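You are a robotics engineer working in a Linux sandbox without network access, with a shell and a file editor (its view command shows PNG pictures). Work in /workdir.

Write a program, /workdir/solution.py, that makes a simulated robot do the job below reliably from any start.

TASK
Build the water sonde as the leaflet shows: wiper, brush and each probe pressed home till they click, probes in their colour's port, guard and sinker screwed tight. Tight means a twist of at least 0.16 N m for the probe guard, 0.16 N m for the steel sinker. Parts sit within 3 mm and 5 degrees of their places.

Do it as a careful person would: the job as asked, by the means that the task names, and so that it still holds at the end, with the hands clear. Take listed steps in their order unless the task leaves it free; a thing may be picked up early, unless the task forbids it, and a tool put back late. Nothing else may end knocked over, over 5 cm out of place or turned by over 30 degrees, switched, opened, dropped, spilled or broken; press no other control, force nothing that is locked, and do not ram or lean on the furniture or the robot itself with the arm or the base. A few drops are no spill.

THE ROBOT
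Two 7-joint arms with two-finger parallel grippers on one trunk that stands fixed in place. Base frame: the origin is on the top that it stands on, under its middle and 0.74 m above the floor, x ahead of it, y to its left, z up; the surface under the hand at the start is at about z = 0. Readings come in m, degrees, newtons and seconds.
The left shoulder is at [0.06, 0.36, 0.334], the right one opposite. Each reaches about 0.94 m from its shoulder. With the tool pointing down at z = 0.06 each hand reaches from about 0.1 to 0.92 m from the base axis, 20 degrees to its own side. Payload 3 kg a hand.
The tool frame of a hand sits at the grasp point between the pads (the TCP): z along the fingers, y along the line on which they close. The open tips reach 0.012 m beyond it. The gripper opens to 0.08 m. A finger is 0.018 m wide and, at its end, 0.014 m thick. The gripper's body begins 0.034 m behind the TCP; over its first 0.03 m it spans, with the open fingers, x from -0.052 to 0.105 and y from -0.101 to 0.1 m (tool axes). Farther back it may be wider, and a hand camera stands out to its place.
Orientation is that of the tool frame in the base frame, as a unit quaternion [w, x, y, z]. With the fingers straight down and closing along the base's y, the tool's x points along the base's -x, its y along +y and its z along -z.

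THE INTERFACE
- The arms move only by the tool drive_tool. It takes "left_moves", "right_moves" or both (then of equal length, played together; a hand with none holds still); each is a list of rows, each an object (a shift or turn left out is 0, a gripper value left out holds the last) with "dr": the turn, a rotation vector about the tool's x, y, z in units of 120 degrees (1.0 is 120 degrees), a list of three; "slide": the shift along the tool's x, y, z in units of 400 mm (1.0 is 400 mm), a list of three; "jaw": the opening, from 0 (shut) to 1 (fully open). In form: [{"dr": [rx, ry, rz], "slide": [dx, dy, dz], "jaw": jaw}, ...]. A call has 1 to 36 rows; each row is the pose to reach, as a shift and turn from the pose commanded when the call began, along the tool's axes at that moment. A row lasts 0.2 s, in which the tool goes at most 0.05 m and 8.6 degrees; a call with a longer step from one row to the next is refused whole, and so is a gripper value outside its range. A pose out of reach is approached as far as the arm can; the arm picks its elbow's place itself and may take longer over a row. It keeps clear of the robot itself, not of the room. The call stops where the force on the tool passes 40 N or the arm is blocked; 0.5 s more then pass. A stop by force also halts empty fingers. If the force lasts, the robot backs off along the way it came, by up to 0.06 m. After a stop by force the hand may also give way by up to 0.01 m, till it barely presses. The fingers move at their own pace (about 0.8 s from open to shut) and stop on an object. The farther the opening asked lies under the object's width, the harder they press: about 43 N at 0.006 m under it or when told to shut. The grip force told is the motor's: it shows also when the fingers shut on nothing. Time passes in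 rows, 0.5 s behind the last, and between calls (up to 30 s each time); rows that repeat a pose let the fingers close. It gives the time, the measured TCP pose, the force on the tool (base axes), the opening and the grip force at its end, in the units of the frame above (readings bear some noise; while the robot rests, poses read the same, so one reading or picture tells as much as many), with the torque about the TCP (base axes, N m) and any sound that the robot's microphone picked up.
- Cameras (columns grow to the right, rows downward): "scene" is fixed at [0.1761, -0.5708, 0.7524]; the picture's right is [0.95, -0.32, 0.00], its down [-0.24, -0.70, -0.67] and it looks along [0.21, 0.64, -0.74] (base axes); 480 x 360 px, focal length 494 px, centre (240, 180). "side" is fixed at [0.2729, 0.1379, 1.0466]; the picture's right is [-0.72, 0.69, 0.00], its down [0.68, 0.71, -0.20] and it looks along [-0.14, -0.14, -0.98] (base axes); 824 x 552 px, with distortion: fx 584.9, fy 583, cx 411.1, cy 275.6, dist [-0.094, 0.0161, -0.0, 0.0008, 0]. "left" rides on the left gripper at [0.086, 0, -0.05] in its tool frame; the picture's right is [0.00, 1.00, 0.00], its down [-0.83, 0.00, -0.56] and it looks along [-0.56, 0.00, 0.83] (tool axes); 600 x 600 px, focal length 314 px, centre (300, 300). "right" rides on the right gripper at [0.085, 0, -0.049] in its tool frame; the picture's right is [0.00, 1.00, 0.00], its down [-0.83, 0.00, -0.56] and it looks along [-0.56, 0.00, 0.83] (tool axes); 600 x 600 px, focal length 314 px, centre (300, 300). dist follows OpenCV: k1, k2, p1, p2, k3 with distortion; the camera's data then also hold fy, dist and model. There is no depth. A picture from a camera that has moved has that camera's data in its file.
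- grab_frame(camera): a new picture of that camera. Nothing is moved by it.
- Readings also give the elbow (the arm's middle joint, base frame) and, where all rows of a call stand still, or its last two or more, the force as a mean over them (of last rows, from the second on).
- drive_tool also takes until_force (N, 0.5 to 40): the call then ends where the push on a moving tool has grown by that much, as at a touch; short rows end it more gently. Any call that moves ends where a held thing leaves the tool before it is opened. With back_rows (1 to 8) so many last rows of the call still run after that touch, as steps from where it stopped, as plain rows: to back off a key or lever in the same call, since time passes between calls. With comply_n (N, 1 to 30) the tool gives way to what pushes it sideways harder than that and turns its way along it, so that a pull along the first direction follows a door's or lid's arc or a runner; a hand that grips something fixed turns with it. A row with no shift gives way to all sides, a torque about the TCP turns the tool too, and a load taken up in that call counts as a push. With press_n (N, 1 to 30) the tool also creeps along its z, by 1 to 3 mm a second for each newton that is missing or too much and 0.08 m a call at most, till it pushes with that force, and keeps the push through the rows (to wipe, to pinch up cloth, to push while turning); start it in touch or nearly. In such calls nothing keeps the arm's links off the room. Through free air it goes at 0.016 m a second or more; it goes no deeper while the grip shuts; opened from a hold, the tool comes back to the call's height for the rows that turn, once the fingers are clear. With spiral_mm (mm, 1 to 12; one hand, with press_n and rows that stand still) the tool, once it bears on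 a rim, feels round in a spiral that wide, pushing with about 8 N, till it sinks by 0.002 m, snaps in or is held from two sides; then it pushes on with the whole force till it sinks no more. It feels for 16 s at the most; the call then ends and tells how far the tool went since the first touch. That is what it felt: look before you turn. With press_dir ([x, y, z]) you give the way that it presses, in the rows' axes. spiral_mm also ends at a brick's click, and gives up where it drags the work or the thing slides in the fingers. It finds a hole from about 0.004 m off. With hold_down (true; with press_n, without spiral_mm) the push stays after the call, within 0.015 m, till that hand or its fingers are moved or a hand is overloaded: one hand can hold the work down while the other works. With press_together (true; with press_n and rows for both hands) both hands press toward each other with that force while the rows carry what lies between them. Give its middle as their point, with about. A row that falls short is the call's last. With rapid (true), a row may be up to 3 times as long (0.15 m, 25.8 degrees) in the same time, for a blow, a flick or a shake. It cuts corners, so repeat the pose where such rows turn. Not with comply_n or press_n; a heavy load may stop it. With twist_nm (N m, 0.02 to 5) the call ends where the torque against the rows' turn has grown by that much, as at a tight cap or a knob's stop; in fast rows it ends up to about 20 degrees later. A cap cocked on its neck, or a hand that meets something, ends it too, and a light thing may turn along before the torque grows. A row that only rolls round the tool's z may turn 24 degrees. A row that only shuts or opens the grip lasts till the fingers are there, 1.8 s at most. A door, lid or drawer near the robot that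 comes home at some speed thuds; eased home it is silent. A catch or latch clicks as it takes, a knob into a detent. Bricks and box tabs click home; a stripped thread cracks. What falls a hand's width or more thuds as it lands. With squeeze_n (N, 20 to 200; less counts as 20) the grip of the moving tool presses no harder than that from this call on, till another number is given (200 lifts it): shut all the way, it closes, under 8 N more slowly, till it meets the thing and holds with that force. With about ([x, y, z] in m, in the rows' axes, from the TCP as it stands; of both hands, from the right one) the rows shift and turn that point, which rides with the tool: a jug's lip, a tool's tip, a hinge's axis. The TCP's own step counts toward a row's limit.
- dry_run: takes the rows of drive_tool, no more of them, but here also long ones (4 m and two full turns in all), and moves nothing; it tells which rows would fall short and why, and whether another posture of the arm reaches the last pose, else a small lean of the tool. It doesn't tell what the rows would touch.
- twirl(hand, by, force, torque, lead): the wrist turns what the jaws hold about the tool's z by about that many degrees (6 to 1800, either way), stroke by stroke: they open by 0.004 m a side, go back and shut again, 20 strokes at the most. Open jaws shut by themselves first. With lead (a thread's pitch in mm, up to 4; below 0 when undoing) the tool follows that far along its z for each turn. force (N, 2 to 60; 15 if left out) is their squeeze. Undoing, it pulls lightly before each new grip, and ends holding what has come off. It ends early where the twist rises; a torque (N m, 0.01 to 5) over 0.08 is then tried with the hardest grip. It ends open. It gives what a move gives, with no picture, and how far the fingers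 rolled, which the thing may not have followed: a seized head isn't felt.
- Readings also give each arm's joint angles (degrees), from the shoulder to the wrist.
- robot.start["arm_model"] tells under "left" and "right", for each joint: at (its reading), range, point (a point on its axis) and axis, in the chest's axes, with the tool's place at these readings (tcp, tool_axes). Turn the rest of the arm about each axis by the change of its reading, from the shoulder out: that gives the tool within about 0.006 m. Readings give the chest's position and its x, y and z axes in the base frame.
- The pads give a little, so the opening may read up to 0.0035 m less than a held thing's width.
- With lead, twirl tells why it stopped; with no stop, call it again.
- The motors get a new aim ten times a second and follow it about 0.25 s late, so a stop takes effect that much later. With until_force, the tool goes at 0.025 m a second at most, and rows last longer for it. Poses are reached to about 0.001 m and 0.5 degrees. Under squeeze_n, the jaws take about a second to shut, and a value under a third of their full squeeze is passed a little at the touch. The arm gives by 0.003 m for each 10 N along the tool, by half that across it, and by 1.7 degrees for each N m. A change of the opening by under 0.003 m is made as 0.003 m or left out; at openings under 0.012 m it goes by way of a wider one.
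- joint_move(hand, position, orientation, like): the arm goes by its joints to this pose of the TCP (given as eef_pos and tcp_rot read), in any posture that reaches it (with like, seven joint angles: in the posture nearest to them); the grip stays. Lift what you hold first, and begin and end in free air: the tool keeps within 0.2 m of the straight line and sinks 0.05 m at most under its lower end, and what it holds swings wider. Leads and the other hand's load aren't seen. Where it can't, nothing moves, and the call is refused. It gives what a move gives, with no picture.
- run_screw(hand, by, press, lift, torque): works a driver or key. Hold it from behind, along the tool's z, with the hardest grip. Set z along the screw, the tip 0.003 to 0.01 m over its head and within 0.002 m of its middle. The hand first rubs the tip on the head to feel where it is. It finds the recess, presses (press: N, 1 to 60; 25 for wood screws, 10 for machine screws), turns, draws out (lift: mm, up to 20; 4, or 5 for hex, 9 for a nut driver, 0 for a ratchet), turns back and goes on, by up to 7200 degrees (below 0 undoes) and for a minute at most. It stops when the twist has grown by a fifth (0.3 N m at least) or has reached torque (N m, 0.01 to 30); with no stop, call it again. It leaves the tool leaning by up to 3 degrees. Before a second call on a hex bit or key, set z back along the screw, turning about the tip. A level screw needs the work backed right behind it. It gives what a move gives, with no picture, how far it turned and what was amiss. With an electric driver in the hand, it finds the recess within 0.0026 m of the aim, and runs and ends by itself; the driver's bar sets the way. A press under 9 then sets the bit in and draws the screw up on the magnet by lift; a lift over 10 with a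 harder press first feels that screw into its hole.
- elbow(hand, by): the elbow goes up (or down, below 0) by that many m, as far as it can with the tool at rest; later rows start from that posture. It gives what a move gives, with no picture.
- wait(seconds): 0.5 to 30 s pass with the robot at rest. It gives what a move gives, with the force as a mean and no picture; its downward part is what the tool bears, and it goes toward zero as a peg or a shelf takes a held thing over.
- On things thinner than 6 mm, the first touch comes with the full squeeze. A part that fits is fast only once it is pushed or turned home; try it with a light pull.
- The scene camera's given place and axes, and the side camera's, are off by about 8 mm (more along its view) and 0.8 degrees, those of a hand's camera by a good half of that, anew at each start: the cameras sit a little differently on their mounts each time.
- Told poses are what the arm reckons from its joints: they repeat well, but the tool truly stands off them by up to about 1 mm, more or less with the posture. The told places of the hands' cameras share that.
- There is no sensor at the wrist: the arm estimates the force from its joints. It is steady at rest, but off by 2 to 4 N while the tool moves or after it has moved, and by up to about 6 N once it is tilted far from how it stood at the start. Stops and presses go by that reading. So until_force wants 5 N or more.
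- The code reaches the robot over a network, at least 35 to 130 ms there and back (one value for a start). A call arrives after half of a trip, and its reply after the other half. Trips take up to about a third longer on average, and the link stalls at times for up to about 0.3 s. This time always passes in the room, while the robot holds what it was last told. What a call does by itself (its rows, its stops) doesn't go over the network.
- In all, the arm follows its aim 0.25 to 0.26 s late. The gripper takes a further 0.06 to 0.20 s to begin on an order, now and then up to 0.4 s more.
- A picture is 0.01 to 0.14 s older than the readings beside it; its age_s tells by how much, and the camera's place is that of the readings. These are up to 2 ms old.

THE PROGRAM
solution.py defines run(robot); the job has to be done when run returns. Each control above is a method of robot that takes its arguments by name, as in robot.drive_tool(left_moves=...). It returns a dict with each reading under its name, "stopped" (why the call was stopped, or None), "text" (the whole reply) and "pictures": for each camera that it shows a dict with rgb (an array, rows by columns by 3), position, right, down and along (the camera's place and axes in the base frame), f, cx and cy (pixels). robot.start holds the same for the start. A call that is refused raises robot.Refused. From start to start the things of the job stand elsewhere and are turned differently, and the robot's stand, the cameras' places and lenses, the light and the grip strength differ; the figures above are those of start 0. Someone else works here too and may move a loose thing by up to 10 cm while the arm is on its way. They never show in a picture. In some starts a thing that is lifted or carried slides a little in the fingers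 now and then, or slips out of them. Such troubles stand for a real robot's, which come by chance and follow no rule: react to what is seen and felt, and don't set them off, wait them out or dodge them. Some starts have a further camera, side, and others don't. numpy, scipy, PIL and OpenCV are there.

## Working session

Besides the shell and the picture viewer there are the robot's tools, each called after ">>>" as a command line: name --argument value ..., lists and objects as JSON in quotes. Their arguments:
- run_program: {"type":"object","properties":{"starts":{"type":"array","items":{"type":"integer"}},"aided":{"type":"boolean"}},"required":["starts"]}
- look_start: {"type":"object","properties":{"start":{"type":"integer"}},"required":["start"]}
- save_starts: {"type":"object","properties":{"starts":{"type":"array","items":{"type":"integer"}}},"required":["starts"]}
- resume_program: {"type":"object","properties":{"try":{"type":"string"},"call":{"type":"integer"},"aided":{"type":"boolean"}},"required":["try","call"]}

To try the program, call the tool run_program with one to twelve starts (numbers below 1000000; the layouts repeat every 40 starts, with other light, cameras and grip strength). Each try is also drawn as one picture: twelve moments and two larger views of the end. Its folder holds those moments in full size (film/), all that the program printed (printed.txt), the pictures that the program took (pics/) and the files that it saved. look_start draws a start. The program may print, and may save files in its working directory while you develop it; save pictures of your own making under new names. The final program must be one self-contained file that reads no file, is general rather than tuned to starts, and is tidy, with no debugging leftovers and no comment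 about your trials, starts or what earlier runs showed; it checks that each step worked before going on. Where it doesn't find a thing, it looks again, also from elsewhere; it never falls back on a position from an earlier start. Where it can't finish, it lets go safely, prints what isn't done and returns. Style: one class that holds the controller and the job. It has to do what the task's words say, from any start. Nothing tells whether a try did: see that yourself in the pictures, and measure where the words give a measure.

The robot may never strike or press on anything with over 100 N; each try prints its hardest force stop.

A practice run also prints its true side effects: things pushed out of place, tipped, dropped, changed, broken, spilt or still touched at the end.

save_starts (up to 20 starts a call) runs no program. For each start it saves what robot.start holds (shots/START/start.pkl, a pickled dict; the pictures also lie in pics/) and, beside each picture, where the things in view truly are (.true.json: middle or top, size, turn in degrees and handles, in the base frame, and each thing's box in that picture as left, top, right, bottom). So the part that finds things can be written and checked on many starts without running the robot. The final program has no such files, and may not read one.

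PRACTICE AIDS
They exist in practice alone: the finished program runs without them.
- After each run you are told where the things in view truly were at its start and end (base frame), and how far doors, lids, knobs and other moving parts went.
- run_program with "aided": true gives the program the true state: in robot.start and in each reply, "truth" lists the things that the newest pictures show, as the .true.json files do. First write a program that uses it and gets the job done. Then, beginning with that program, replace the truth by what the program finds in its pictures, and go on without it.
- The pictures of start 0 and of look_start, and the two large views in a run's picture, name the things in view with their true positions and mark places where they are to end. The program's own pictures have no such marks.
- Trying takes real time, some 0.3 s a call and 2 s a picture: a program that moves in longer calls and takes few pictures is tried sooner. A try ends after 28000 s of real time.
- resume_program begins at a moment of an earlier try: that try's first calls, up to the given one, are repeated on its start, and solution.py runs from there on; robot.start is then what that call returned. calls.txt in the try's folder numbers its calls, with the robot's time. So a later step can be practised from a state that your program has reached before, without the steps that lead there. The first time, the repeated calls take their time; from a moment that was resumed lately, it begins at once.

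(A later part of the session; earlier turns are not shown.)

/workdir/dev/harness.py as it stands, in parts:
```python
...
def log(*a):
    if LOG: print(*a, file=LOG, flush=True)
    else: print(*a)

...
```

```bash
cd /workdir/runs && sed -n '/===== wiper/,/===== yellow/p' 022_start0/log.txt | cut -c1-220; grep -E "^(hover|held|plan|=====|RECOVER)" 022_start0/log.txt | cut -c1-200
```

```text
===== wiper after call 34
plan wiper 0 right tilt 0 w 0.015 cost 1.6 1.2s
  #35 t77.6 r 15  p[0.1684 0.1145 0.1231] F[-0 0 0] Tz0.18 g0.031 q[61 12 15 140 -7 29 -68]
hover wiper #37 r0.50 d [ 1.2 -0.6  0. ] err[0.4 0.2 0.0] yaw 0.0 true -76.0 tilt 0
  #38 t79.7 r 6 {'until_force': 8} p[0.1710 0.1133 0.1011] F[0 1 2] Tz0.13 g0.031 q[64 15 12 140 -6 26 -69]
  #39 t81.8 r 8 {'until_force': 8} p[0.1700 0.1128 0.0724] F[-1 0 2] Tz0.25 g0.031 q[65 19 10 140 -10 22 -66]
  #40 t83.0 r 1  p[0.1699 0.1127 0.0725] F[-1 0 2] Tz0.25 g0.0151 q[65 19 10 140 -10 22 -66]
  #41 t84.0 r 2  p[0.1702 0.1125 0.1224] F[0 0 1] Tz0.03 g0.0151 q[63 12 13 140 -6 29 -69]
  #42 t89.2 r 22  p[0.2617 0.0364 0.1922] F[-1 0 0] Tz0.23 g0.0148 q[51 -4 12 147 3 37 48]
  #43 t91.6 r 9  p[0.2904 -0.0004 0.1926] F[0 1 0] Tz0.19 g0.0148 q[44 -7 13 150 4 37 93]
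held wiper #45 r0.29 d [0.4 0.5 1. ] err[-0.3 1.3 1.1] yaw 171.0 true 95.0 tilt 0
  #46 t93.4 r 5 {'until_force': 7} p[0.2905 -0.0002 0.1747] F[-1 1 1] Tz0.06 g0.0148 q[44 -4 14 150 2 34 94]
  #47 t95.1 r 7 {'until_force': 7} p[0.2900 -0.0004 0.1630] F[1 0 -2] Tz0.23 g0.0148 q[44 -3 14 151 1 31 95] stopped in row 5 (right hand): the force on the tool changed by as much as was asked; the commanded pose now li
  #48 t97.3 r 8 {'press_n': 30} p[0.2902 0.0010 0.1553] F[-7 -7 28] Tz0.17 g0.0148 q[44 -2 14 151 0 30 96] heard: snap
  #49 t99.0 r 6 {'press_n': 2} p[0.2902 0.0003 0.1554] F[-0 2 0] Tz0.10 g0.0148 q[44 -2 14 151 1 30 95]
note wiper [0.2909 0.0013 0.0939] err[0.6 1.1 0.9] yaw 171.1 true 94.0 tilt 1
  #50 t100.0 r 1  p[0.2899 -0.0008 0.1542] F[-0 -1 1] Tz0.19 g0.0229 q[43 -1 14 151 1 30 95]
  #51 t101.0 r 2  p[0.2897 -0.0012 0.2050] F[0 1 0] Tz0.06 g0.0229 q[44 -9 14 150 4 39 93]
===== red probe after call 51
plan red probe 0 right tilt 0 w 0.014 cost 2.4 1.5s
  #52 t107.7 r 22  p[0.1859 0.1807 0.2050] F[-1 -0 0] Tz0.19 g0.0299 q[50 12 27 125 -8 45 -31]
  #53 t110.1 r 9  p[0.1438 0.2112 0.1165] F[-1 0 1] Tz0.17 g0.0299 q[56 26 26 121 -19 37 -56]
hover red probe #55 r0.86 d [ 1.8 -0.   0. ] err[-0.1 0.0 0.0] yaw 0.0 true -76.0 tilt 0
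  #56 t112.1 r 6 {'until_force': 8} p[0.1458 0.2108 0.0955] F[-0 1 1] Tz0.23 g0.0299 q[56 29 25 121 -21 35 -55]
  #57 t114.3 r 8 {'until_force': 8} p[0.1453 0.2115 0.0659] F[0 -1 1] Tz0.26 g0.0299 q[58 33 23 120 -23 32 -53]
  #58 t115.5 r 1  p[0.1456 0.2114 0.0658] F[0 -2 1] Tz0.25 g0.0139 q[58 33 23 120 -23 32 -53]
  #59 t116.6 r 2  p[0.1460 0.2110 0.1162] F[-0 1 -0] Tz0.18 g0.0139 q[55 26 26 121 -19 37 -56]
  #60 t121.0 r 18  p[0.2818 -0.0279 0.2563] F[-0 2 1] Tz0.14 g0.0139 q[38 -21 19 152 9 48 -20]
held red probe #62 r0.65 d [ 0.3 -0.1  0.1] err[-0.0 -0.3 -0.4] yaw -81.0 true -158.0 tilt 0
  #63 t122.6 r 4 {'until_force': 7} p[0.2807 -0.0271 0.2404] F[-0 -1 1] Tz0.24 g0.0139 q[37 -19 20 153 9 46 -19]
  #64 t126.8 r 18 {'until_force': 7} p[0.2816 -0.0266 0.1691] F[-1 1 1] Tz0.16 g0.0139 q[36 -8 22 156 6 32 -17]
  #65 t128.5 r 7 {'until_force': 7} p[0.2817 -0.0265 0.1561] F[-1 2 -1] Tz0.10 g0.0139 q[35 -6 22 156 4 30 -15] stopped in row 6 (right hand): the force on the tool changed by as much as was asked; the commanded pose now
  #66 t130.7 r 8 {'press_n': 30} p[0.2817 -0.0262 0.1489] F[-7 -7 31] Tz0.27 g0.0139 q[35 -4 22 156 3 28 -15] heard: snap
  #67 t132.5 r 6 {'press_n': 2} p[0.2816 -0.0265 0.1489] F[-0 4 1] Tz0.28 g0.0139 q[35 -5 22 156 3 28 -15]
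note red probe [ 0.2821 -0.027   0.0932] err[0.9 -0.0 0.2] yaw -80.9 true -158.0 tilt 1
  #68 t133.5 r 1  p[0.2816 -0.0265 0.1488] F[-1 1 1] Tz0.33 g0.022 q[35 -5 22 156 3 28 -14]
  #69 t134.6 r 2  p[0.2815 -0.0267 0.1985] F[-1 0 -0] Tz0.16 g0.022 q[36 -13 21 155 7 37 -18]
===== yellow probe after call 69
===== wiper after call 34
plan wiper 0 right tilt 0 w 0.015 cost 1.6 1.2s
hover wiper #37 r0.50 d [ 1.2 -0.6  0. ] err[0.4 0.2 0.0] yaw 0.0 true -76.0 tilt 0
held wiper #45 r0.29 d [0.4 0.5 1. ] err[-0.3 1.3 1.1] yaw 171.0 true 95.0 tilt 0
===== red probe after call 51
plan red probe 0 right tilt 0 w 0.014 cost 2.4 1.5s
hover red probe #55 r0.86 d [ 1.8 -0.   0. ] err[-0.1 0.0 0.0] yaw 0.0 true -76.0 tilt 0
held red probe #62 r0.65 d [ 0.3 -0.1  0.1] err[-0.0 -0.3 -0.4] yaw -81.0 true -158.0 tilt 0
===== yellow probe after call 69
plan yellow probe 0 right tilt 0 w 0.014 cost 2.9 3.3s
hover yellow probe #73 r0.87 d [ 0.6 -0.6  0. ] err[0.8 -0.2 0.0] yaw 0.0 true -76.0 tilt 0
held yellow probe #80 r0.67 d [-0. -0. -1.] err[-0.7 0.6 -1.4] yaw -107.8 true 175.0 tilt 1
===== green probe after call 87
plan green probe 0 right tilt 0 w 0.014 cost 2.3 2.4s
hover green probe #90 r0.82 d [ 1.2 -0.3  0. ] err[-0.4 -0.3 0.0] yaw 0.0 true -76.0 tilt 0
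held green probe #98 r0.63 d [ 0.3 -0.2  0.1] err[0.1 0.1 -0.6] yaw -144.0 true 140.0 tilt 0
===== blue probe after call 105
plan blue probe 0 right tilt 0 w 0.014 cost 2.3 2.5s
hover blue probe #108 r0.85 d [1.1 0.5 0. ] err[0.6 1.0 0.0] yaw 0.0 true -76.0 tilt 0
held blue probe #115 r0.69 d [ 0.   0.1 -1.3] err[-1.2 -0.2 -1.9] yaw 63.3 true -13.0 tilt 0
===== purple probe after call 122
plan purple probe 0 right tilt 0 w 0.014 cost 4.4 5.0s
hover purple probe #125 r0.84 d [ 1.1 -0.3  0. ] err[-0.3 1.3 0.0] yaw 0.0 true -76.0 tilt 0
held purple probe #132 r0.66 d [ 0.4  0.1 -0.6] err[0.4 0.9 -0.6] yaw -0.2 true -76.0 tilt 0
===== brush after call 139
plan brush 0 left tilt 0 w 0.014 cost 4.0 0.4s
hover brush #149 r0.91 d [-2.  -0.7  0. ] err[-0.9 -0.9 -0.3] yaw -55.1 true 125.0 tilt 0
held brush #156 r0.45 d [-1.5 -0.  -1. ] err[-1.2 0.0 -0.8] yaw -90.4 true 90.0 tilt 0
===== guard after call 162
plan guard 0 None 0.0s
plan guard 4 left tilt 45 w 0.0315 cost 5.5 0.5s
RECOVER guard
plan guard 0 None 0.0s
plan guard 4 right tilt 35 w 0.0315 cost 5.9 0.6s
hover guard #179 r0.43 d [ 0.3 -1.4  0. ] err[1.0 -1.7 -0.5] yaw -86.4 true -6.0 tilt 90
plan guard 0 left tilt 0 w 0.0315 cost 1.9 0.9s
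hover guard #202 r0.81 d [-1.2 -0.6  0. ] err[-0.9 -0.6 -0.5] yaw 0.0 true -31.0 tilt 0
held guard #210 r0.44 d [-0.5 -0.1 -0.3] err[-0.7 0.4 -0.1] yaw 144.1 true 113.0 tilt 0
===== sinker after call 243
plan sinker 0 left tilt 12 w 0.042 cost 8.2 4.4s
hover sinker #250 r0.31 d [-1.3 -1.1  0. ] err[-2.4 -1.9 0.0] yaw 0.0 true 79.0 tilt 0
held sinker #258 r0.26 d [-1.4  1.1  2.8] err[-0.8 3.0 2.9] yaw -125.6 true -47.0 tilt 0
RECOVER sinker
RECOVER sinker
RECOVER sinker
RECOVER sinker
RECOVER sinker
```

```bash
cd /workdir/runs && sed -n '/===== guard/,$p' 022_start0/log.txt | cut -c1-200 | sed 's/stopped in row/STOP row/; s/(the readings.*//' | head -150
```

```text
===== guard after call 162
  #163 t308.6 l 11  p[0.3108 -0.1708 0.3294] F[-2 0 1] Tz0.05 g0.0798 q[87 14 -25 100 6 77 1]
  #165 t310.6 l 6  p[0.3980 -0.1196 0.3302] F[-2 1 -1] Tz-0.03 g0.0798 q[83 15 -31 100 7 77 -10]
find guard [164, 166] r0.70 err[-0.2 -0.6 -0.5] yaw -87.6 true -6.0 tilt 90
note guard [ 0.351  -0.0802  0.0425] err[-0.2 -0.6 -0.5] yaw -87.6 true -6.0 tilt 90
find sinker [164, 166] r0.61 err[-0.6 -0.9 0.0] yaw 0.0 true 79.0 tilt 0
note sinker [ 0.2064 -0.0219  0.    ] err[-0.6 -0.9 0.0] yaw 0.0 true 79.0 tilt 0
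plan guard 0 None 0.0s
plan guard 4 left tilt 45 w 0.0315 cost 5.5 0.5s
  #167 t315.4 l 15  p[0.3621 -0.2067 0.3307] F[-3 0 2] Tz-0.08 g0.0478 q[76 59 -24 30 -2 128 -28] left hand out of reach, approached as far as the arm can: row 8 (row 8: the arm is stretched; short by
  #168 t316.4 l 10  p[0.3623 -0.2059 0.3292] F[-3 0 1] Tz-0.11 g0.0478 q[75 60 -24 27 -1 130 -29] left hand out of reach, approached as far as the arm can: row 2 (row 2: the arm is stretched; short by
RECOVER guard
  #169 t317.4 l 3  p[0.3623 -0.2048 0.3330] F[-4 0 1] Tz-0.24 g0.0478 q[75 60 -24 27 -1 130 -29] left hand out of reach, approached as far as the arm can: row 1 (row 1: the arm is stretched; short by 
  #170 t320.2 l 9  p[0.3105 -0.1704 0.3306] F[-1 0 1] Tz0.09 g0.0798 q[86 14 -23 100 6 78 1]
  #172 t322.2 l 6  p[0.3976 -0.1208 0.3299] F[-0 -1 0] Tz-0.04 g0.0798 q[82 14 -30 100 6 77 -9]
find guard [171, 173] r0.69 err[-0.2 -0.4 -0.5] yaw -87.2 true -6.0 tilt 90
note guard [ 0.3506 -0.0799  0.0425] err[-0.2 -0.4 -0.5] yaw -87.2 true -6.0 tilt 90
find sinker [171, 173] r0.60 err[-0.9 -0.9 0.0] yaw 0.0 true 79.0 tilt 0
note sinker [ 0.2061 -0.0219  0.    ] err[-0.9 -0.9 0.0] yaw 0.0 true 79.0 tilt 0
plan guard 0 None 0.0s
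plan guard 4 right tilt 35 w 0.0315 cost 5.9 0.6s
  #174 t325.4 l 3  p[0.3972 -0.1207 0.4500] F[-1 -0 -1] Tz0.03 g0.0798 q[80 13 -28 84 5 94 -8]
  #175 t328.1 l JM  p[0.4909 0.7225 0.4575] F[-0 -0 -0] Tz0.12 g0.0798 q[52 1 -93 100 1 80 -1]
  #176 t331.9 r JM  p[0.3559 -0.1974 0.4502] F[1 1 1] Tz0.61 g0.0795 q[-19 -48 13 151 62 94 70]
  #177 t336.2 r 16  p[0.3558 -0.1977 0.0915] F[-0 2 2] Tz0.50 g0.0476 q[-18 8 26 161 85 52 15]
hover guard #179 r0.43 d [ 0.3 -1.4  0. ] err[1.0 -1.7 -0.5] yaw -86.4 true -6.0 tilt 90
  #180 t338.1 r 5 {'until_force': 8} p[0.3585 -0.1993 0.0730] F[0 1 1] Tz0.49 g0.0476 q[-18 13 25 159 85 50 12]
  #181 t340.3 r 8 {'until_force': 8} p[0.3579 -0.1994 0.0423] F[2 3 3] Tz0.55 g0.0476 q[-18 20 24 156 87 47 6]
  #182 t341.3 r 1  p[0.3579 -0.1994 0.0423] F[2 3 3] Tz0.55 g0.0313 q[-18 20 24 156 87 47 6]
  #183 t342.4 r 2  p[0.3580 -0.1993 0.0928] F[1 3 -2] Tz0.38 g0.0313 q[-18 8 26 160 84 52 16]
  #184 t347.6 r 22  p[0.3583 -0.2036 0.1686] F[-1 2 -2] Tz0.27 g0.0313 q[-12 -6 23 154 46 64 -88]
  #185 t350.8 r 13  p[0.3701 -0.2189 0.1683] F[0 3 -2] Tz0.19 g0.0313 q[-8 -4 22 149 27 64 -156]
  #187 t354.3 r 16 {'until_force': 6} p[0.3699 -0.2188 0.1199] F[1 -0 2] Tz0.42 g0.0313 q[-8 4 22 150 27 56 -157] STOP row 14 (right hand): the force on the tool changed by as much as was asked;
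  #188 t355.5 r 3 {'press_n': 2} p[0.3696 -0.2188 0.1199] F[2 -0 -1] Tz0.43 g0.0313 q[-8 4 22 150 27 56 -157]
note guard [ 0.3701 -0.2187  0.0017] err[-0.1 0.2 1.2] yaw 150.1 true -31.0 tilt 0
  #189 t356.5 r 1  p[0.3696 -0.2188 0.1199] F[2 -0 0] Tz0.42 g0.0391 q[-8 4 22 150 27 56 -157]
  #190 t357.4 r 2  p[0.3700 -0.2191 0.1699] F[2 1 -3] Tz0.28 g0.0391 q[-8 -4 21 149 27 64 -156]
  #191 t362.5 r 22  p[0.3916 -0.2624 0.3295] F[1 1 -0] Tz0.22 g0.0798 q[-29 -38 40 145 21 79 -36]
  #192 t363.6 r 3  p[0.3906 -0.2635 0.3300] F[-0 0 -0] Tz0.18 g0.0798 q[-30 -41 41 146 22 78 -30]
  #194 t365.6 r 6  p[0.3482 -0.1734 0.3298] F[0 -1 -0] Tz0.15 g0.0798 q[-23 -46 47 145 30 82 -21]
find guard [193, 195] r0.73 err[0.2 -0.0 -0.5] yaw 0.0 true -31.0 tilt 0
note guard [ 0.3702 -0.219   0.    ] err[0.2 -0.0 -0.5] yaw 0.0 true -31.0 tilt 0
plan guard 0 left tilt 0 w 0.0315 cost 1.9 0.9s
  #196 t368.7 r 3  p[0.3487 -0.1732 0.4505] F[-0 -0 -1] Tz0.09 g0.0798 q[-24 -46 39 130 24 98 -20]
  #197 t373.3 r JM  p[0.4905 -0.7223 0.4579] F[0 2 -1] Tz0.14 g0.0798 q[50 0 -90 100 0 80 0]
  #198 t378.8 l 22  p[0.6687 0.1472 0.4570] F[-3 -0 -0] Tz0.01 g0.0478 q[58 18 -42 83 -3 80 -96]
  #199 t383.8 l 22  p[0.3696 -0.2186 0.2082] F[-0 -1 0] Tz-0.01 g0.0478 q[74 27 -14 101 8 53 -168]
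  #200 t384.5 l 1  p[0.3699 -0.2191 0.1687] F[-2 -0 -0] Tz0.02 g0.0478 q[73 30 -12 102 8 49 -168]
hover guard #202 r0.81 d [-1.2 -0.6  0. ] err[-0.9 -0.6 -0.5] yaw 0.0 true -31.0 tilt 0
  #203 t386.6 l 6 {'until_force': 8} p[0.3692 -0.2193 0.1471] F[-1 -0 1] Tz0.06 g0.0478 q[72 32 -12 102 8 46 -168]
  #204 t388.8 l 8 {'until_force': 8} p[0.3689 -0.2191 0.1185] F[-0 -0 0] Tz0.01 g0.0478 q[73 35 -12 102 10 44 -169]
  #205 t390.0 l 1  p[0.3689 -0.2191 0.1184] F[0 -0 0] Tz-0.03 g0.031 q[73 35 -12 102 10 44 -169]
  #206 t391.0 l 2  p[0.3687 -0.2189 0.1680] F[-1 0 -2] Tz-0.01 g0.031 q[73 30 -12 102 8 49 -168]
  #207 t396.2 l 22  p[0.3011 -0.0383 0.3264] F[-0 -1 -2] Tz0.01 g0.031 q[76 -14 -17 135 -2 59 -42]
  #208 t397.8 l 5  p[0.2886 -0.0020 0.3271] F[-1 -1 -2] Tz0.01 g0.031 q[71 -21 -12 141 -6 60 -19]
held guard #210 r0.44 d [-0.5 -0.1 -0.3] err[-0.7 0.4 -0.1] yaw 144.1 true 113.0 tilt 0
  #211 t399.7 l 5 {'until_force': 7} p[0.2898 -0.0012 0.3102] F[-1 -2 -1] Tz-0.05 g0.031 q[71 -19 -13 142 -5 57 -19]
  #212 t404.3 l 20 {'until_force': 7} p[0.2902 -0.0019 0.2312] F[-1 0 -2] Tz-0.04 g0.031 q[70 -12 -13 148 -4 44 -21]
  #213 t406.0 l 6 {'until_force': 7} p[0.2900 -0.0006 0.2180] F[-1 1 1] Tz-0.01 g0.031 q[70 -10 -13 149 -4 41 -21] STOP row 6 (left hand): the force on the tool changed by as much as was asked; 
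  #214 t407.2 l 3 {'press_n': 2} p[0.2900 -0.0006 0.2180] F[0 4 1] Tz-0.04 g0.031 q[70 -10 -13 149 -4 41 -21]
note guard [ 0.2893 -0.0002  0.0993] err[-0.6 -0.2 -0.2] yaw 144.1 true 112.0 tilt 0
  #215 t408.6 l 1  p[0.2900 -0.0006 0.2180] F[-0 -0 0] Tz-0.02 g0.0389 q[70 -10 -13 149 -4 41 -21]
  #216 t409.6 l 1  p[0.2900 -0.0005 0.2179] F[-0 -0 0] Tz-0.01 g0.047 q[70 -10 -13 149 -4 41 -21]
  #217 t411.4 l 6  p[0.2896 -0.0016 0.2177] F[1 0 0] Tz0.04 g0.047 q[56 -10 2 149 0 41 93]
  #218 t412.1 l 1  p[0.2900 -0.0007 0.2175] F[1 1 0] Tz0.02 g0.047 q[56 -10 2 149 0 41 92]
  #219 t413.3 l 1  p[0.2898 -0.0003 0.2175] F[-1 2 0] Tz0.02 g0.031 q[56 -10 2 149 1 41 92]
  #220 t416.5 l 13 {'twist_nm': 0.3} p[0.2899 -0.0004 0.2165] F[-0 4 1] Tz-0.04 g0.031 q[87 -12 -30 149 -9 42 -183]
  #221 t417.5 l 1  p[0.2893 -0.0008 0.2164] F[-0 -0 0] Tz-0.09 g0.047 q[87 -12 -30 149 -9 41 -183]
  #222 t420.7 l 13  p[0.2899 -0.0007 0.2170] F[-1 -0 -0] Tz0.01 g0.047 q[56 -10 2 149 1 41 88]
  #223 t421.5 l 1  p[0.2885 -0.0005 0.2166] F[-1 -0 -0] Tz-0.03 g0.047 q[56 -10 2 149 1 41 88]
  #224 t422.6 l 1  p[0.2886 -0.0007 0.2167] F[-0 -0 -0] Tz-0.04 g0.0313 q[56 -10 2 149 1 41 88]
  #225 t425.8 l 13 {'twist_nm': 0.3} p[0.2902 -0.0013 0.2155] F[6 -3 -1] Tz-0.16 g0.0313 q[88 -11 -31 149 -9 41 -183]
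  #226 t427.2 l 1  p[0.2903 -0.0013 0.2155] F[-0 0 -1] Tz-0.15 g0.0473 q[88 -11 -31 149 -9 41 -184]
  #227 t430.4 l 13  p[0.2883 -0.0008 0.2153] F[-0 -0 -1] Tz-0.04 g0.0473 q[56 -10 1 149 0 41 89]
  #228 t431.2 l 1  p[0.2896 -0.0015 0.2161] F[-0 -1 -1] Tz-0.04 g0.0473 q[56 -10 1 149 0 41 89]
  #229 t432.4 l 1  p[0.2891 -0.0007 0.2160] F[-2 3 -1] Tz0.00 g0.031 q[56 -10 1 149 0 41 89]
  #230 t435.6 l 13 {'twist_nm': 0.3} p[0.2902 -0.0008 0.2148] F[4 2 0] Tz-0.11 g0.031 q[84 -11 -27 149 -8 41 -184]
  #231 t436.6 l 1  p[0.2894 -0.0006 0.2146] F[0 -0 0] Tz-0.11 g0.047 q[84 -11 -27 149 -8 41 -184]
  #232 t439.7 l 13  p[0.2898 -0.0009 0.2144] F[-1 1 0] Tz-0.08 g0.047 q[57 -10 1 149 -0 41 90]
  #233 t440.5 l 1  p[0.2883 -0.0014 0.2143] F[-1 1 0] Tz-0.09 g0.047 q[57 -10 1 149 0 41 89]
  #234 t442.2 l 1  p[0.2883 -0.0011 0.2143] F[-2 2 0] Tz-0.07 g0.0313 q[57 -10 1 149 0 41 89]
  #235 t444.6 l 8 {'twist_nm': 0.3} p[0.2910 0.0009 0.2137] F[6 8 1] Tz0.08 g0.031 q[76 -10 -19 149 -5 41 -79]
  #236 t449.4 l 27 {'twist_nm': 0.3} p[0.2903 -0.0003 0.2135] F[-0 1 1] Tz-0.33 g0.031 q[81 -11 -24 149 -6 41 -152] STOP row 20 (left hand): the torque grew by the amount asked; the commanded po
  #237 t450.6 l 1  p[0.2902 -0.0003 0.2134] F[-0 -0 1] Tz-0.08 g0.047 q[81 -11 -24 149 -6 41 -152]
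  #238 t453.4 l 11  p[0.2907 -0.0002 0.2134] F[-0 -0 -0] Tz-0.01 g0.047 q[55 -10 2 149 0 41 90]
  #239 t454.2 l 1  p[0.2885 -0.0014 0.2132] F[0 -0 -0] Tz0.01 g0.047 q[56 -10 2 149 1 41 90]
  #240 t455.9 l 1  p[0.2883 -0.0013 0.2132] F[-0 1 -0] Tz0.03 g0.031 q[56 -10 2 149 1 41 90]
  #241 t456.8 l 36 {'twist_nm': 0.3} p[0.2885 -0.0011 0.2132] F[0 0 0] Tz-0.07 g0.031 q[56 -10 2 149 1 40 89] STOP row 2 (left hand): the torque grew by the amount asked; the commanded pose is n
  #242 t457.8 l 1  p[0.2885 -0.0011 0.2132] F[-0 0 -0] Tz0.04 g0.047 q[56 -10 2 149 1 40 90]
  #243 t458.8 l 2  p[0.2883 -0.0003 0.2639] F[-1 -1 -1] Tz-0.09 g0.047 q[55 -16 3 146 1 49 89]
===== sinker after call 243
  #244 t463.2 l 19  p[0.2203 -0.0406 0.3290] F[-0 0 0] Tz-0.02 g0.08 q[70 -14 -2 133 -0 71 -0]
  #246 t465.0 l 5  p[0.2525 -0.0040 0.3303] F[-1 0 -1] Tz-0.02 g0.08 q[67 -17 -4 136 -2 72 -5]
find sinker [245, 247] r0.72 err[-1.1 -0.8 0.0] yaw 0.0 true 79.0 tilt 0
note sinker [ 0.2059 -0.0218  0.    ] err[-1.1 -0.8 0.0] yaw 0.0 true 79.0 tilt 0
plan sinker 0 left tilt 12 w 0.042 cost 8.2 4.4s
  #248 t474.7 l 20  p[0.2078 -0.0216 0.0716] F[-2 -1 0] Tz-0.02 g0.058 q[73 12 -5 152 -37 19 118]
hover sinker #250 r0.31 d [-1.3 -1.1  0. ] err[-2.4 -1.9 0.0] yaw 0.0 true 79.0 tilt 0
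  #251 t476.6 l 5 {'until_force': 8} p[0.2041 -0.0226 0.0528] F[-2 0 0] Tz-0.09 g0.058 q[81 15 -12 152 -37 15 120]
  #252 t478.8 l 8 {'until_force': 8} p[0.2045 -0.0234 0.0213] F[-1 1 -1] Tz-0.16 g0.058 q[90 22 -20 150 -27 9 114]
  #253 t480.5 l 1  p[0.2045 -0.0233 0.0211] F[-1 1 1] Tz-0.15 g0.0415 q[90 23 -20 150 -27 9 114]
  #254 t481.4 l 2  p[0.2047 -0.0227 0.0717] F[-2 -1 -3] Tz-0.01 g0.0415 q[98 13 -27 153 -22 16 108]
  #255 t486.8 l 22  p[0.2817 -0.0074 0.2725] F[-1 -0 -2] Tz0.01 g0.0415 q[117 -35 -60 148 -30 49 -17]
  #256 t488.1 l 4  p[0.2897 -0.0009 0.2722] F[1 0 -2] Tz-0.11 g0.0415 q[117 -39 -62 149 -34 49 -30]
held sinker #258 r0.26 d [-1.4  1.1  2.8] err[-0.8 3.0 2.9] yaw -125.6 true -47.0 tilt 0
  #259 t490.0 l 5 {'until_force': 7} p[0.2906 -0.0018 0.2534] F[1 -1 -2] Tz-0.04 g0.0415 q[119 -38 -66 150 -36 45 -30]
  #260 t491.3 l 7 {'until_force': 7} p[0.2896 -0.0019 0.2472] F[1 -1 -2] Tz0.00 g0.0415 q[119 -37 -67 150 -36 44 -30] STOP row 4 (left hand): the force on the tool changed by as much as was aske
  #261 t495.6 l 4 {'press_n': 10, 'spiral_mm': 4} p[0.2906 0.0018 0.2388] F[1 -1 -2] Tz0.01 g0.0415 q[119 -36 -67 151 -36 43 -31] the left tool went since the first touch: [0.0007, 0.0035, -0.008] sto
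  #262 t496.8 l 3 {'press_n': 2} p[0.2906 0.0018 0.2388] F[1 -1 0] Tz0.01 g0.0415 q[119 -36 -67 151 -36 43 -31]
  #263 t497.8 l 3 {'until_force': 7} p[0.2906 0.0018 0.2388] F[1 -2 -3] Tz0.01 g0.0415 q[119 -36 -67 151 -36 43 -31] STOP row 2 (left hand): the force on the tool changed by as much as was asked
  #264 t502.9 l 4 {'press_n': 10, 'spiral_mm': 4} p[0.2906 0.0018 0.2388] F[2 -1 -3] Tz-0.07 g0.0415 q[118 -36 -67 151 -35 42 -32] the left tool went since the first touch: [0.0, 0.0, 0.0] stopped in 
  #265 t504.1 l 3 {'press_n': 2} p[0.2906 0.0018 0.2388] F[1 -1 0] Tz-0.05 g0.0415 q[118 -36 -67 151 -35 42 -32]
  #266 t505.2 l 3 {'until_force': 7} p[0.2906 0.0018 0.2388] F[2 -2 -3] Tz-0.05 g0.0415 q[118 -36 -67 152 -35 42 -32] STOP row 3 (left hand): the force on the tool changed by as much as was aske
  #267 t510.7 l 4 {'press_n': 10, 'spiral_mm': 4} p[0.2906 0.0018 0.2388] F[2 -1 -4] Tz-0.02 g0.0415 q[118 -35 -67 152 -34 42 -33] the left tool went since the first touch: [0.0, 0.0, 0.0] stopped in 
  #268 t511.9 l 3 {'press_n': 2} p[0.2907 0.0018 0.2388] F[0 -0 0] Tz-0.04 g0.0415 q[118 -35 -67 152 -34 42 -33]
  #269 t513.0 l 3 {'until_force': 7} p[0.2906 0.0018 0.2388] F[1 -1 -3] Tz-0.01 g0.0415 q[118 -35 -66 152 -34 42 -33] STOP row 3 (left hand): the force on the tool changed by as much as was aske
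RECOVER sinker
  #270 t513.9 l 3  p[0.2907 0.0019 0.2393] F[1 -1 -3] Tz-0.08 g0.0415 q[118 -35 -66 151 -33 42 -33] STOP row 2 (left hand): the force on the tool passed its limit at 40 N 
RECOVER sinker
  #271 t514.7 l 3  p[0.2906 0.0018 0.2399] F[2 -2 -4] Tz-0.06 g0.0415 q[118 -35 -66 151 -33 42 -33] STOP row 2 (left hand): the force on the tool passed its limit at 40 N 
RECOVER sinker
  #272 t515.6 l 3  p[0.2906 0.0017 0.2400] F[2 -2 -5] Tz-0.02 g0.0415 q[118 -35 -66 151 -33 42 -33] STOP row 2 (left hand): the force on the tool passed its limit at 40 N 
RECOVER sinker
  #273 t516.5 l 3  p[0.2907 0.0022 0.2419] F[1 0 1] Tz-0.01 g0.0409 q[117 -35 -66 151 -33 43 -33] STOP row 2 (left hand): the force on the tool passed its limit at 50 N 
RECOVER sinker
  #274 t517.4 l 3  p[0.2908 0.0025 0.2440] F[2 -1 -4] Tz-0.06 g0.0409 q[117 -35 -65 151 -32 43 -33] STOP row 2 (left hand): the force on the tool passed its limit at 40 N 
  #275 t518.4 l 2  p[0.2917 0.0035 0.2540] F[3 -0 4] Tz-0.02 g0.0162 q[116 -36 -63 150 -32 45 -34] STOP row 2 (left hand): the force on the tool passed its limit at 40 N 
```

```bash
cd /workdir/runs && cat > ../dev/lg.sh <<'EOF'
#!/bin/bash
# lg.sh run from [to]
sed -n "/===== $2/,/===== ${3:-zzz}/p" /workdir/runs/$1*/log.txt | sed "s/stopped in row/STOP row/; s/(the readings.*//; s/; the commanded.*//; s/(left hand)://; s/(right hand)://; s/the force on the tool changed.*/touch/; s/the torque grew.*/twist/; s/'//g; s/until_force/uf/" | cut -c1-${W:-190}
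EOF
chmod +x ../dev/lg.sh; ../dev/lg.sh 022_start48 brush | head -120;  grep -E "^(hover|held|plan)" 022_start48/log.txt | head -20| cut -c1-200
```

```text
===== brush after call 138
  #139 t264.5 r 18  p[0.3764 -0.2578 0.3295] F[0 1 -0] Tz-0.07 g0.0799 q[7 -33 10 149 4 74 -13]
  #141 t266.4 r 6  p[0.3335 -0.1681 0.3300] F[1 -1 0] Tz0.05 g0.0799 q[14 -34 19 148 11 75 -2]
find brush [140, 142] r0.89 err[1.1 -1.3 -0.3] yaw 151.0 true -29.0 tilt 0
note brush [ 0.3281 -0.2253  0.    ] err[1.1 -1.3 -0.3] yaw 151.0 true -29.0 tilt 0
find sinker [140, 142] r0.46 err[0.5 -2.0 0.0] yaw 0.0 true -131.0 tilt 0
note sinker [ 0.4935 -0.224   0.    ] err[0.5 -2.0 0.0] yaw 0.0 true -131.0 tilt 0
plan brush 0 left tilt 0 w 0.014 cost 3.9 0.5s
  #143 t269.2 r 3  p[0.3331 -0.1687 0.4496] F[-0 -0 -1] Tz-0.18 g0.0799 q[12 -36 17 132 9 93 -2]
  #144 t273.3 r JM  p[0.4914 -0.7214 0.4580] F[1 2 1] Tz-0.05 g0.0799 q[53 0 -93 100 0 80 -0]
  #145 t278.9 l 22  p[0.5469 -0.0879 0.4582] F[0 -1 -1] Tz-0.05 g0.0304 q[82 24 -46 76 4 84 20]
  #146 t282.7 l 16  p[0.3276 -0.2246 0.0640] F[0 1 -1] Tz-0.08 g0.0304 q[90 42 -26 104 28 40 19]
hover brush #148 r0.91 d [-1.8  0.3  0. ] err[-0.7 -1.0 -0.3] yaw 150.9 true -29.0 tilt 0
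  #149 t284.5 l 5 {uf: 8} p[0.3269 -0.2243 0.0447] F[1 -0 0] Tz-0.07 g0.0304 q[90 44 -25 104 28 38 19]
  #150 t286.7 l 8 {uf: 8} p[0.3264 -0.2255 0.0146] F[2 -1 -1] Tz0.06 g0.0304 q[88 48 -23 102 30 36 18]
  #151 t287.8 l 1  p[0.3264 -0.2255 0.0146] F[2 -1 -1] Tz0.05 g0.0139 q[88 48 -23 102 30 36 18]
  #152 t288.8 l 2  p[0.3258 -0.2251 0.0637] F[0 1 -1] Tz0.04 g0.0139 q[91 42 -27 104 28 40 19]
  #153 t292.6 l 16  p[0.2890 -0.0003 0.2163] F[-1 -1 -0] Tz-0.05 g0.0139 q[90 -12 -33 149 -10 41 -25]
held brush #155 r0.58 d [-0.3  0.  -0.3] err[-0.3 0.0 0.2] yaw 90.6 true -90.0 tilt 1
  #156 t294.4 l 5 {uf: 7} p[0.2894 -0.0009 0.1999] F[1 0 -1] Tz-0.01 g0.0139 q[90 -10 -34 150 -9 38 -27]
  #157 t295.9 l 6 {uf: 7} p[0.2895 -0.0010 0.1921] F[1 -0 -1] Tz-0.05 g0.0139 q[90 -8 -33 150 -8 36 -28] STOP row 5  touch
  #158 t298.1 l 8 {press_n: 30} p[0.2911 -0.0038 0.1918] F[-1 1 28] Tz0.03 g0.0139 q[90 -8 -33 150 -8 36 -28]
  #159 t299.5 l 4 {press_n: 5} p[0.2898 -0.0019 0.1919] F[-0 -1 4] Tz-0.02 g0.0139 q[90 -8 -33 150 -8 37 -28]
  #160 t316.3 l 4 {press_n: 30, spiral_mm: 4} p[0.2899 -0.0036 0.1917] F[1 1 8] Tz-0.06 g0.0139 q[88 -8 -31 150 -7 36 -30] the left tool went since the first touch: [0.0, -0.0017, 0.0001]
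  #161 t318.0 l 6 {press_n: 2} p[0.2897 -0.0022 0.1916] F[0 -0 3] Tz-0.15 g0.0139 q[88 -8 -30 150 -7 37 -29]
RECOVER brush
  #162 t319.2 l 3  p[0.2895 -0.0011 0.2911] F[1 0 -2] Tz-0.28 g0.0139 q[84 -20 -26 144 -11 54 -26]
  #163 t320.7 l 4  p[0.2893 -0.0014 0.2161] F[0 -0 -2] Tz0.02 g0.0139 q[84 -11 -28 149 -7 41 -28]
held brush #165 r0.46 d [-0.2 -0.  -1.7] err[-0.3 -0.1 -1.7] yaw 89.7 true -91.0 tilt 2
  #166 t322.4 l 4 {uf: 7} p[0.2900 -0.0006 0.2021] F[1 -0 -0] Tz0.01 g0.0139 q[84 -9 -27 150 -7 38 -28]
  #167 t324.4 l 6 {uf: 7} p[0.2894 -0.0015 0.1845] F[0 0 1] Tz0.01 g0.0139 q[84 -7 -27 150 -5 35 -29] STOP row 6  touch
  #168 t326.5 l 8 {press_n: 30} p[0.2901 -0.0035 0.1833] F[-4 5 31] Tz-0.02 g0.0139 q[84 -6 -27 150 -5 35 -30] heard: snap
  #169 t328.3 l 6 {press_n: 2} p[0.2891 -0.0017 0.1833] F[0 -1 3] Tz-0.08 g0.0139 q[84 -6 -27 150 -5 35 -30]
note brush [ 0.2886 -0.0014  0.1668] err[-0.4 -0.4 -1.5] yaw 89.8 true -90.0 tilt 1
  #170 t330.2 l 1  p[0.2891 -0.0015 0.1833] F[1 0 -2] Tz-0.23 g0.0218 q[84 -6 -27 150 -5 35 -30]
  #171 t331.2 l 2  p[0.2898 -0.0011 0.2318] F[1 1 -1] Tz-0.25 g0.0218 q[82 -13 -25 148 -8 44 -27]
===== guard after call 171
  #172 t333.6 l 9  p[0.2190 -0.0177 0.3297] F[1 0 -1] Tz-0.04 g0.0799 q[83 -18 -14 136 -6 72 -4]
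  #174 t335.0 l 3  p[0.2212 0.0051 0.3294] F[1 -1 -0] Tz-0.16 g0.0799 q[82 -22 -14 140 -7 72 -5]
find guard [173, 175] r0.39 err[11.3 -13.4 -0.5] yaw -49.0 true -147.0 tilt 90
note guard [0.1123 0.03   0.0425] err[11.3 -13.4 -0.5] yaw -49.0 true -147.0 tilt 90
plan guard 0 None 0.0s
plan guard 4 right tilt -92 w 0.0125 cost 14.3 1.0s
  #176 t338.2 l 3  p[0.2207 0.0059 0.4502] F[-1 -1 -0] Tz-0.16 g0.0799 q[83 -25 -13 124 -7 90 -5]
  #177 t341.3 l JM  p[0.4914 0.7211 0.4583] F[1 -1 -0] Tz-0.21 g0.0799 q[55 -1 -94 100 -1 80 1]
  #178 t347.7 r 22  p[0.2744 -0.0243 0.4565] F[0 1 0] Tz-0.11 g0.029 q[151 69 -130 124 45 104 -97]
  #179 t349.6 r 12  p[0.1714 -0.0227 0.4574] F[2 -1 -0] Tz0.03 g0.029 q[164 77 -135 129 46 112 -109] right hand out of reach, approached as far as the arm can: row 3 (row 3: the arm would me
  #180 t355.0 r JM  p[0.1597 -0.0241 0.4499] F[0 1 1] Tz0.05 g0.029 q[62 -38 9 136 4 83 -62]
  #181 t358.4 r 14  p[0.1590 -0.0236 0.1312] F[0 1 1] Tz0.05 g0.029 q[59 -8 16 164 2 25 -58]
hover guard #183 r0.49 d [ 8.8 -9.1  0. ] err[19.8 -22.8 -0.5] yaw -49.4 true -147.0 tilt 90
  #184 t359.9 r 3  p[0.1681 -0.0337 0.1301] F[-0 1 0] Tz0.25 g0.029 q[58 -9 15 166 2 24 -60]
hover guard #186 r0.47 d [ 0.2 -0.3  0. ] err[20.2 -23.0 -0.5] yaw -49.1 true -147.0 tilt 90
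  #187 t361.8 r 5 {uf: 8} p[0.1686 -0.0341 0.1107] F[1 0 0] Tz-0.09 g0.029 q[56 -5 16 166 -2 20 -57]
  #188 t363.9 r 8 {uf: 8} p[0.1686 -0.0341 0.0799] F[-1 0 1] Tz-0.11 g0.029 q[55 3 15 165 -10 13 -51]
  #189 t364.9 r 1  p[0.1683 -0.0338 0.0799] F[-1 -1 2] Tz0.09 g0.0125 q[55 3 15 165 -10 14 -51]
  #190 t365.9 r 2  p[0.1680 -0.0342 0.1306] F[-1 0 -3] Tz-0.01 g0.0125 q[57 -10 17 166 3 24 -60]
  #191 t371.3 r 22  p[0.1530 -0.1705 0.1900] F[1 -1 -2] Tz0.00 g0.0125 q[31 -1 -5 160 38 92 -2]
  #192 t373.3 r 7  p[0.1626 -0.1597 0.1217] F[-2 -1 -1] Tz-0.14 g0.0125 q[29 26 -9 153 50 96 -2]
  #194 t375.3 r 16 {uf: 6} p[0.1626 -0.1589 0.1018] F[1 -1 1] Tz-0.14 g0.0125 q[28 30 -8 151 51 95 -4] STOP row 7  touch
  #195 t376.5 r 3 {press_n: 2} p[0.1621 -0.1593 0.1017] F[1 -2 1] Tz-0.19 g0.0125 q[28 30 -8 151 51 95 -4]
note guard [ 0.1293 -0.1404  0.0301] err[-0.3 -0.6 29.6] yaw 150.0 true -31.0 tilt 180
  #196 t377.5 r 1  p[0.1621 -0.1593 0.1017] F[0 -2 1] Tz-0.18 g0.0205 q[28 30 -8 151 51 95 -4]
  #197 t378.4 r 2  p[0.1618 -0.1594 0.1518] F[-1 -2 -2] Tz-0.23 g0.0205 q[28 19 -9 156 50 98 2]
  #198 t383.5 r 22  p[0.2207 -0.0700 0.3303] F[0 -0 0] Tz-0.12 g0.0799 q[48 -30 11 146 7 78 -14] heard: thud
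  #199 t384.6 r 3  p[0.2199 -0.0605 0.3309] F[-0 0 -0] Tz0.00 g0.0799 q[49 -32 13 148 4 74 -15]
  #201 t386.0 r 3  p[0.2201 -0.0307 0.3292] F[-0 -1 0] Tz-0.07 g0.0799 q[49 -26 14 143 5 72 -13]
find guard [200, 202] r0.53 err[1.1 -0.8 -11.5] yaw 131.4 true 10.0 tilt 143
note guard [ 0.2645 -0.2179  0.0425] err[1.1 -0.8 -11.5] yaw 131.4 true 10.0 tilt 143
plan guard 0 None 0.0s
plan guard 4 right tilt 67 w 0.0315 cost 8.9 1.3s
  #203 t393.0 r 18  p[0.1870 -0.1284 0.0927] F[-1 1 1] Tz0.01 g0.0479 q[48 -8 20 171 -36 32 -30]
hover guard #205 r0.15 d [ 0.7 -1.5  0. ] err[1.2 -2.8 -11.5] yaw 132.1 true 10.0 tilt 143
RECOVER guard
  #206 t394.4 r 3  p[0.1865 -0.1288 0.1925] F[0 1 -1] Tz0.08 g0.0479 q[59 -33 15 172 -15 52 -50]
  #207 t398.6 r 18  p[0.3122 -0.1387 0.3294] F[-1 0 -0] Tz0.00 g0.0799 q[36 -32 6 148 1 74 -9]
  #209 t400.6 r 6  p[0.2337 -0.0760 0.3302] F[1 -0 -1] Tz-0.03 g0.0799 q[42 -33 14 148 9 74 0]
find guard [208, 210] r0.51 err[1.4 -0.8 -11.5] yaw 131.4 true 10.0 tilt 143
note guard [ 0.2647 -0.2179  0.0425] err[1.4 -0.8 -11.5] yaw 131.4 true 10.0 tilt 143
plan guard 0 None 0.0s
plan guard 4 right tilt -67 w 0.0315 cost 9.0 1.0s
  #211 t408.0 r 22  p[0.2748 -0.1091 0.3302] F[-1 -1 1] Tz0.15 g0.0479 q[65 -31 -1 149 -27 78 -133]
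  #212 t412.8 r 21  p[0.1859 -0.1283 0.0934] F[-0 0 2] Tz0.18 g0.0479 q[132 -18 -70 168 -58 46 -195]
hover guard #214 r0.21 d [-0.4  7.5  0. ] err[0.7 6.5 -11.5] yaw 131.7 true 10.0 tilt 143
  #215 t415.8 r 10  p[0.1854 -0.1220 0.0925] F[-1 1 2] Tz0.08 g0.0479 q[134 -16 -71 168 -58 44 -195]
hover guard #217 r0.22 d [0.9 1.9 0. ] err[1.1 8.0 -11.5] yaw 132.3 true 10.0 tilt 143
  #218 t417.9 r 6 {uf: 8} p[0.1860 -0.1213 0.0719] F[-1 1 2] Tz0.19 g0.0479 q[142 -4 -77 168 -50 32 -200]
  #219 t419.2 r 8 {uf: 8} p[0.1858 -0.1214 0.0648] F[0 1 2] Tz-0.13 g0.0479 q[142 3 -75 169 -43 27 -204] STOP row 4  touch
RECOVER guard
  #220 t420.5 r 3  p[0.1856 -0.1217 0.1646] F[-1 0 -1] Tz-0.10 g0.0479 q[122 -39 -56 168 -55 67 -199]
  #221 t425.5 r 22  p[0.2635 -0.1352 0.3306] F[-2 0 -1] Tz-0.10 g0.0799 q[91 -43 -30 151 -30 86 -107]
  #222 t430.1 r 20  p[0.3056 -0.1344 0.3297] F[-2 -1 0] Tz-0.05 g0.0799 q[62 -34 -17 148 -10 75 1]
  #224 t432.0 r 6  p[0.2282 -0.0707 0.3299] F[1 -1 -0] Tz-0.03 g0.0799 q[69 -32 -9 148 -3 74 12]
find guard [223, 225] r0.50 err[1.5 -1.6 -11.5] yaw 149.8 true 4.0 tilt 143
note guard [ 0.2841 -0.1915  0.0425] err[1.5 -1.6 -11.5] yaw 149.8 true 4.0 tilt 143
plan guard 0 None 0.0s
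plan guard 4 left tilt 67 w 0.0315 cost 9.3 0.9s
  #226 t435.1 r 3  p[0.2286 -0.0712 0.4509] F[-0 1 -1] Tz-0.25 g0.0799 q[70 -34 -8 132 -2 92 12]
  #227 t438.3 r JM  p[0.4924 -0.7217 0.4579] F[-1 2 -0] Tz0.02 g0.0799 q[56 -1 -95 100 -0 80 0]
  #228 t442.2 l JM  p[0.1821 -0.1323 0.4498] F[1 -1 -1] Tz-0.07 g0.0799 q[74 -19 7 126 -18 59 -122]
  #229 t446.2 l 15  p[0.1821 -0.1324 0.0925] F[0 -1 -0] Tz0.10 g0.0479 q[71 18 3 138 -68 18 -73]
hover guard #231 r0.18 d [1.1 3.9 0. ] err[0.5 -1.7 -11.5] yaw 153.8 true 4.0 tilt 143
RECOVER guard
  #232 t447.6 l 3  p[0.1821 -0.1316 0.1921] F[2 -0 -1] Tz-0.14 g0.0479 q[66 2 10 143 -43 25 -96]
  #233 t452.6 l 22  p[0.2302 -0.1714 0.3311] F[0 0 -2] Tz-0.10 g0.0799 q[60 6 14 110 -7 72 -9]
  #234 t454.0 l 4  p[0.2200 -0.1739 0.3295] F[1 0 -0] Tz-0.06 g0.0799 q[60 8 14 107 -1 75 2]
  #236 t455.7 l 5  p[0.2748 -0.1429 0.3303] F[0 0 -1] Tz-0.17 g0.0799 q[56 6 12 110 -2 74 -4]
find guard [235, 237] r0.51 err[-0.7 -2.2 -11.5] yaw 144.7 true 4.0 tilt 143
note guard [ 0.2787 -0.1971  0.0425] err[-0.7 -2.2 -11.5] yaw 144.7 true 4.0 tilt 143
plan guard 0 None 0.0s
plan guard 4 left tilt -80 w 0.0315 cost 8.9 1.3s
  #238 t462.3 l 16  p[0.1818 -0.1287 0.0929] F[1 0 0] Tz-0.01 g0.0479 q[68 17 6 140 -28 17 65]
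hover guard #240 r0.21 d [-0.5  2.8  0. ] err[-1.1 0.7 -11.5] yaw 144.5 true 4.0 tilt 143
  #241 t463.8 l 3  p[0.1824 -0.1266 0.0924] F[0 1 -0] Tz-0.02 g0.0479 q[68 17 6 140 -28 16 65]
hover guard #243 r0.22 d [-4.6  3.6  0. ] err[-5.3 4.7 -11.5] yaw 144.1 true 4.0 tilt 143
  #244 t465.4 l 3  p[0.1777 -0.1212 0.0927] F[0 -0 -1] Tz-0.08 g0.0479 q[68 16 6 142 -29 16 66]
hover guard #246 r0.23 d [-0.4 -1.   0. ] err[-5.1 4.5 -11.5] yaw 143.2 true 4.0 tilt 143
  #247 t467.5 l 6 {uf: 8} p[0.1786 -0.1215 0.0725] F[1 0 1] Tz0.27 g0.0479 q[70 20 4 140 -33 14 68]
  #248 t470.0 l 8 {uf: 8} p[0.1796 -0.1202 0.0445] F[-0 -1 0] Tz-0.07 g0.0479 q[72 24 1 139 -36 10 70] STOP row 8  touch
RECOVER guard
  #249 t471.2 l 3  p[0.1792 -0.1203 0.1439] F[0 -0 -2] Tz-0.31 g0.0479 q[63 8 12 143 -20 22 57]
plan wiper 0 right tilt 0 w 0.015 cost 1.7 1.3s
hover wiper #38 r0.51 d [-0.1 -2.1  0. ] err[1.3 -1.4 0.0] yaw 0.0 true -120.0 tilt 0
held wiper #45 r0.44 d [ 0.3 -0.1  0.6] err[-0.7 -1.4 1.1] yaw -36.0 true -156.0 tilt 0
plan red probe 0 right tilt 0 w 0.014 cost 2.6 1.7s
hover red probe #54 r0.86 d [-0.7 -1.9  0. ] err[0.7 -0.9 0.0] yaw 0.0 true -120.0 tilt 0
held red probe #61 r0.75 d [ 0.6 -0.2  0. ] err[0.0 -1.1 -0.4] yaw -36.1 true -156.0 tilt 0
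plan yellow probe 0 right tilt 0 w 0.014 cost 2.8 2.7s
hover yellow probe #71 r0.89 d [-0.2 -0.8  0. ] err[0.4 -0.8 0.0] yaw 0.0 true -120.0 tilt 0
held yellow probe #78 r0.75 d [ 0.   0.  -0.4] err[0.1 -0.7 -0.4] yaw -80.9 true 160.0 tilt 0
plan green probe 0 right tilt 0 w 0.014 cost 2.5 2.0s
hover green probe #89 r0.84 d [-1.  -1.5  0. ] err[0.4 -0.6 0.0] yaw 0.0 true -120.0 tilt 0
held green probe #96 r0.74 d [ 0.3 -0.3 -0.3] err[0.3 -0.5 -0.3] yaw -99.0 true 142.0 tilt 0
plan blue probe 0 right tilt 0 w 0.014 cost 2.3 2.5s
hover blue probe #107 r0.88 d [-0.9 -1.1  0. ] err[-0.2 -1.1 0.0] yaw 0.0 true -120.0 tilt 0
held blue probe #114 r0.77 d [-0.  -0.1 -1.3] err[-1.3 -0.5 -0.9] yaw -72.1 true 168.0 tilt 0
plan purple probe 0 right tilt 0 w 0.014 cost 4.5 5.3s
hover purple probe #124 r0.85 d [-1.1 -1.1  0. ] err[1.4 -0.6 0.0] yaw 0.0 true -120.0 tilt 0
held purple probe #131 r0.77 d [ 0.4  0.1 -0.8] err[0.6 0.1 -0.3] yaw 45.0 true -75.0 tilt 0
plan brush 0 left tilt 0 w 0.014 cost 3.9 0.5s
hover brush #148 r0.91 d [-1.8  0.3  0. ] err[-0.7 -1.0 -0.3] yaw 150.9 true -29.0 tilt 0
```

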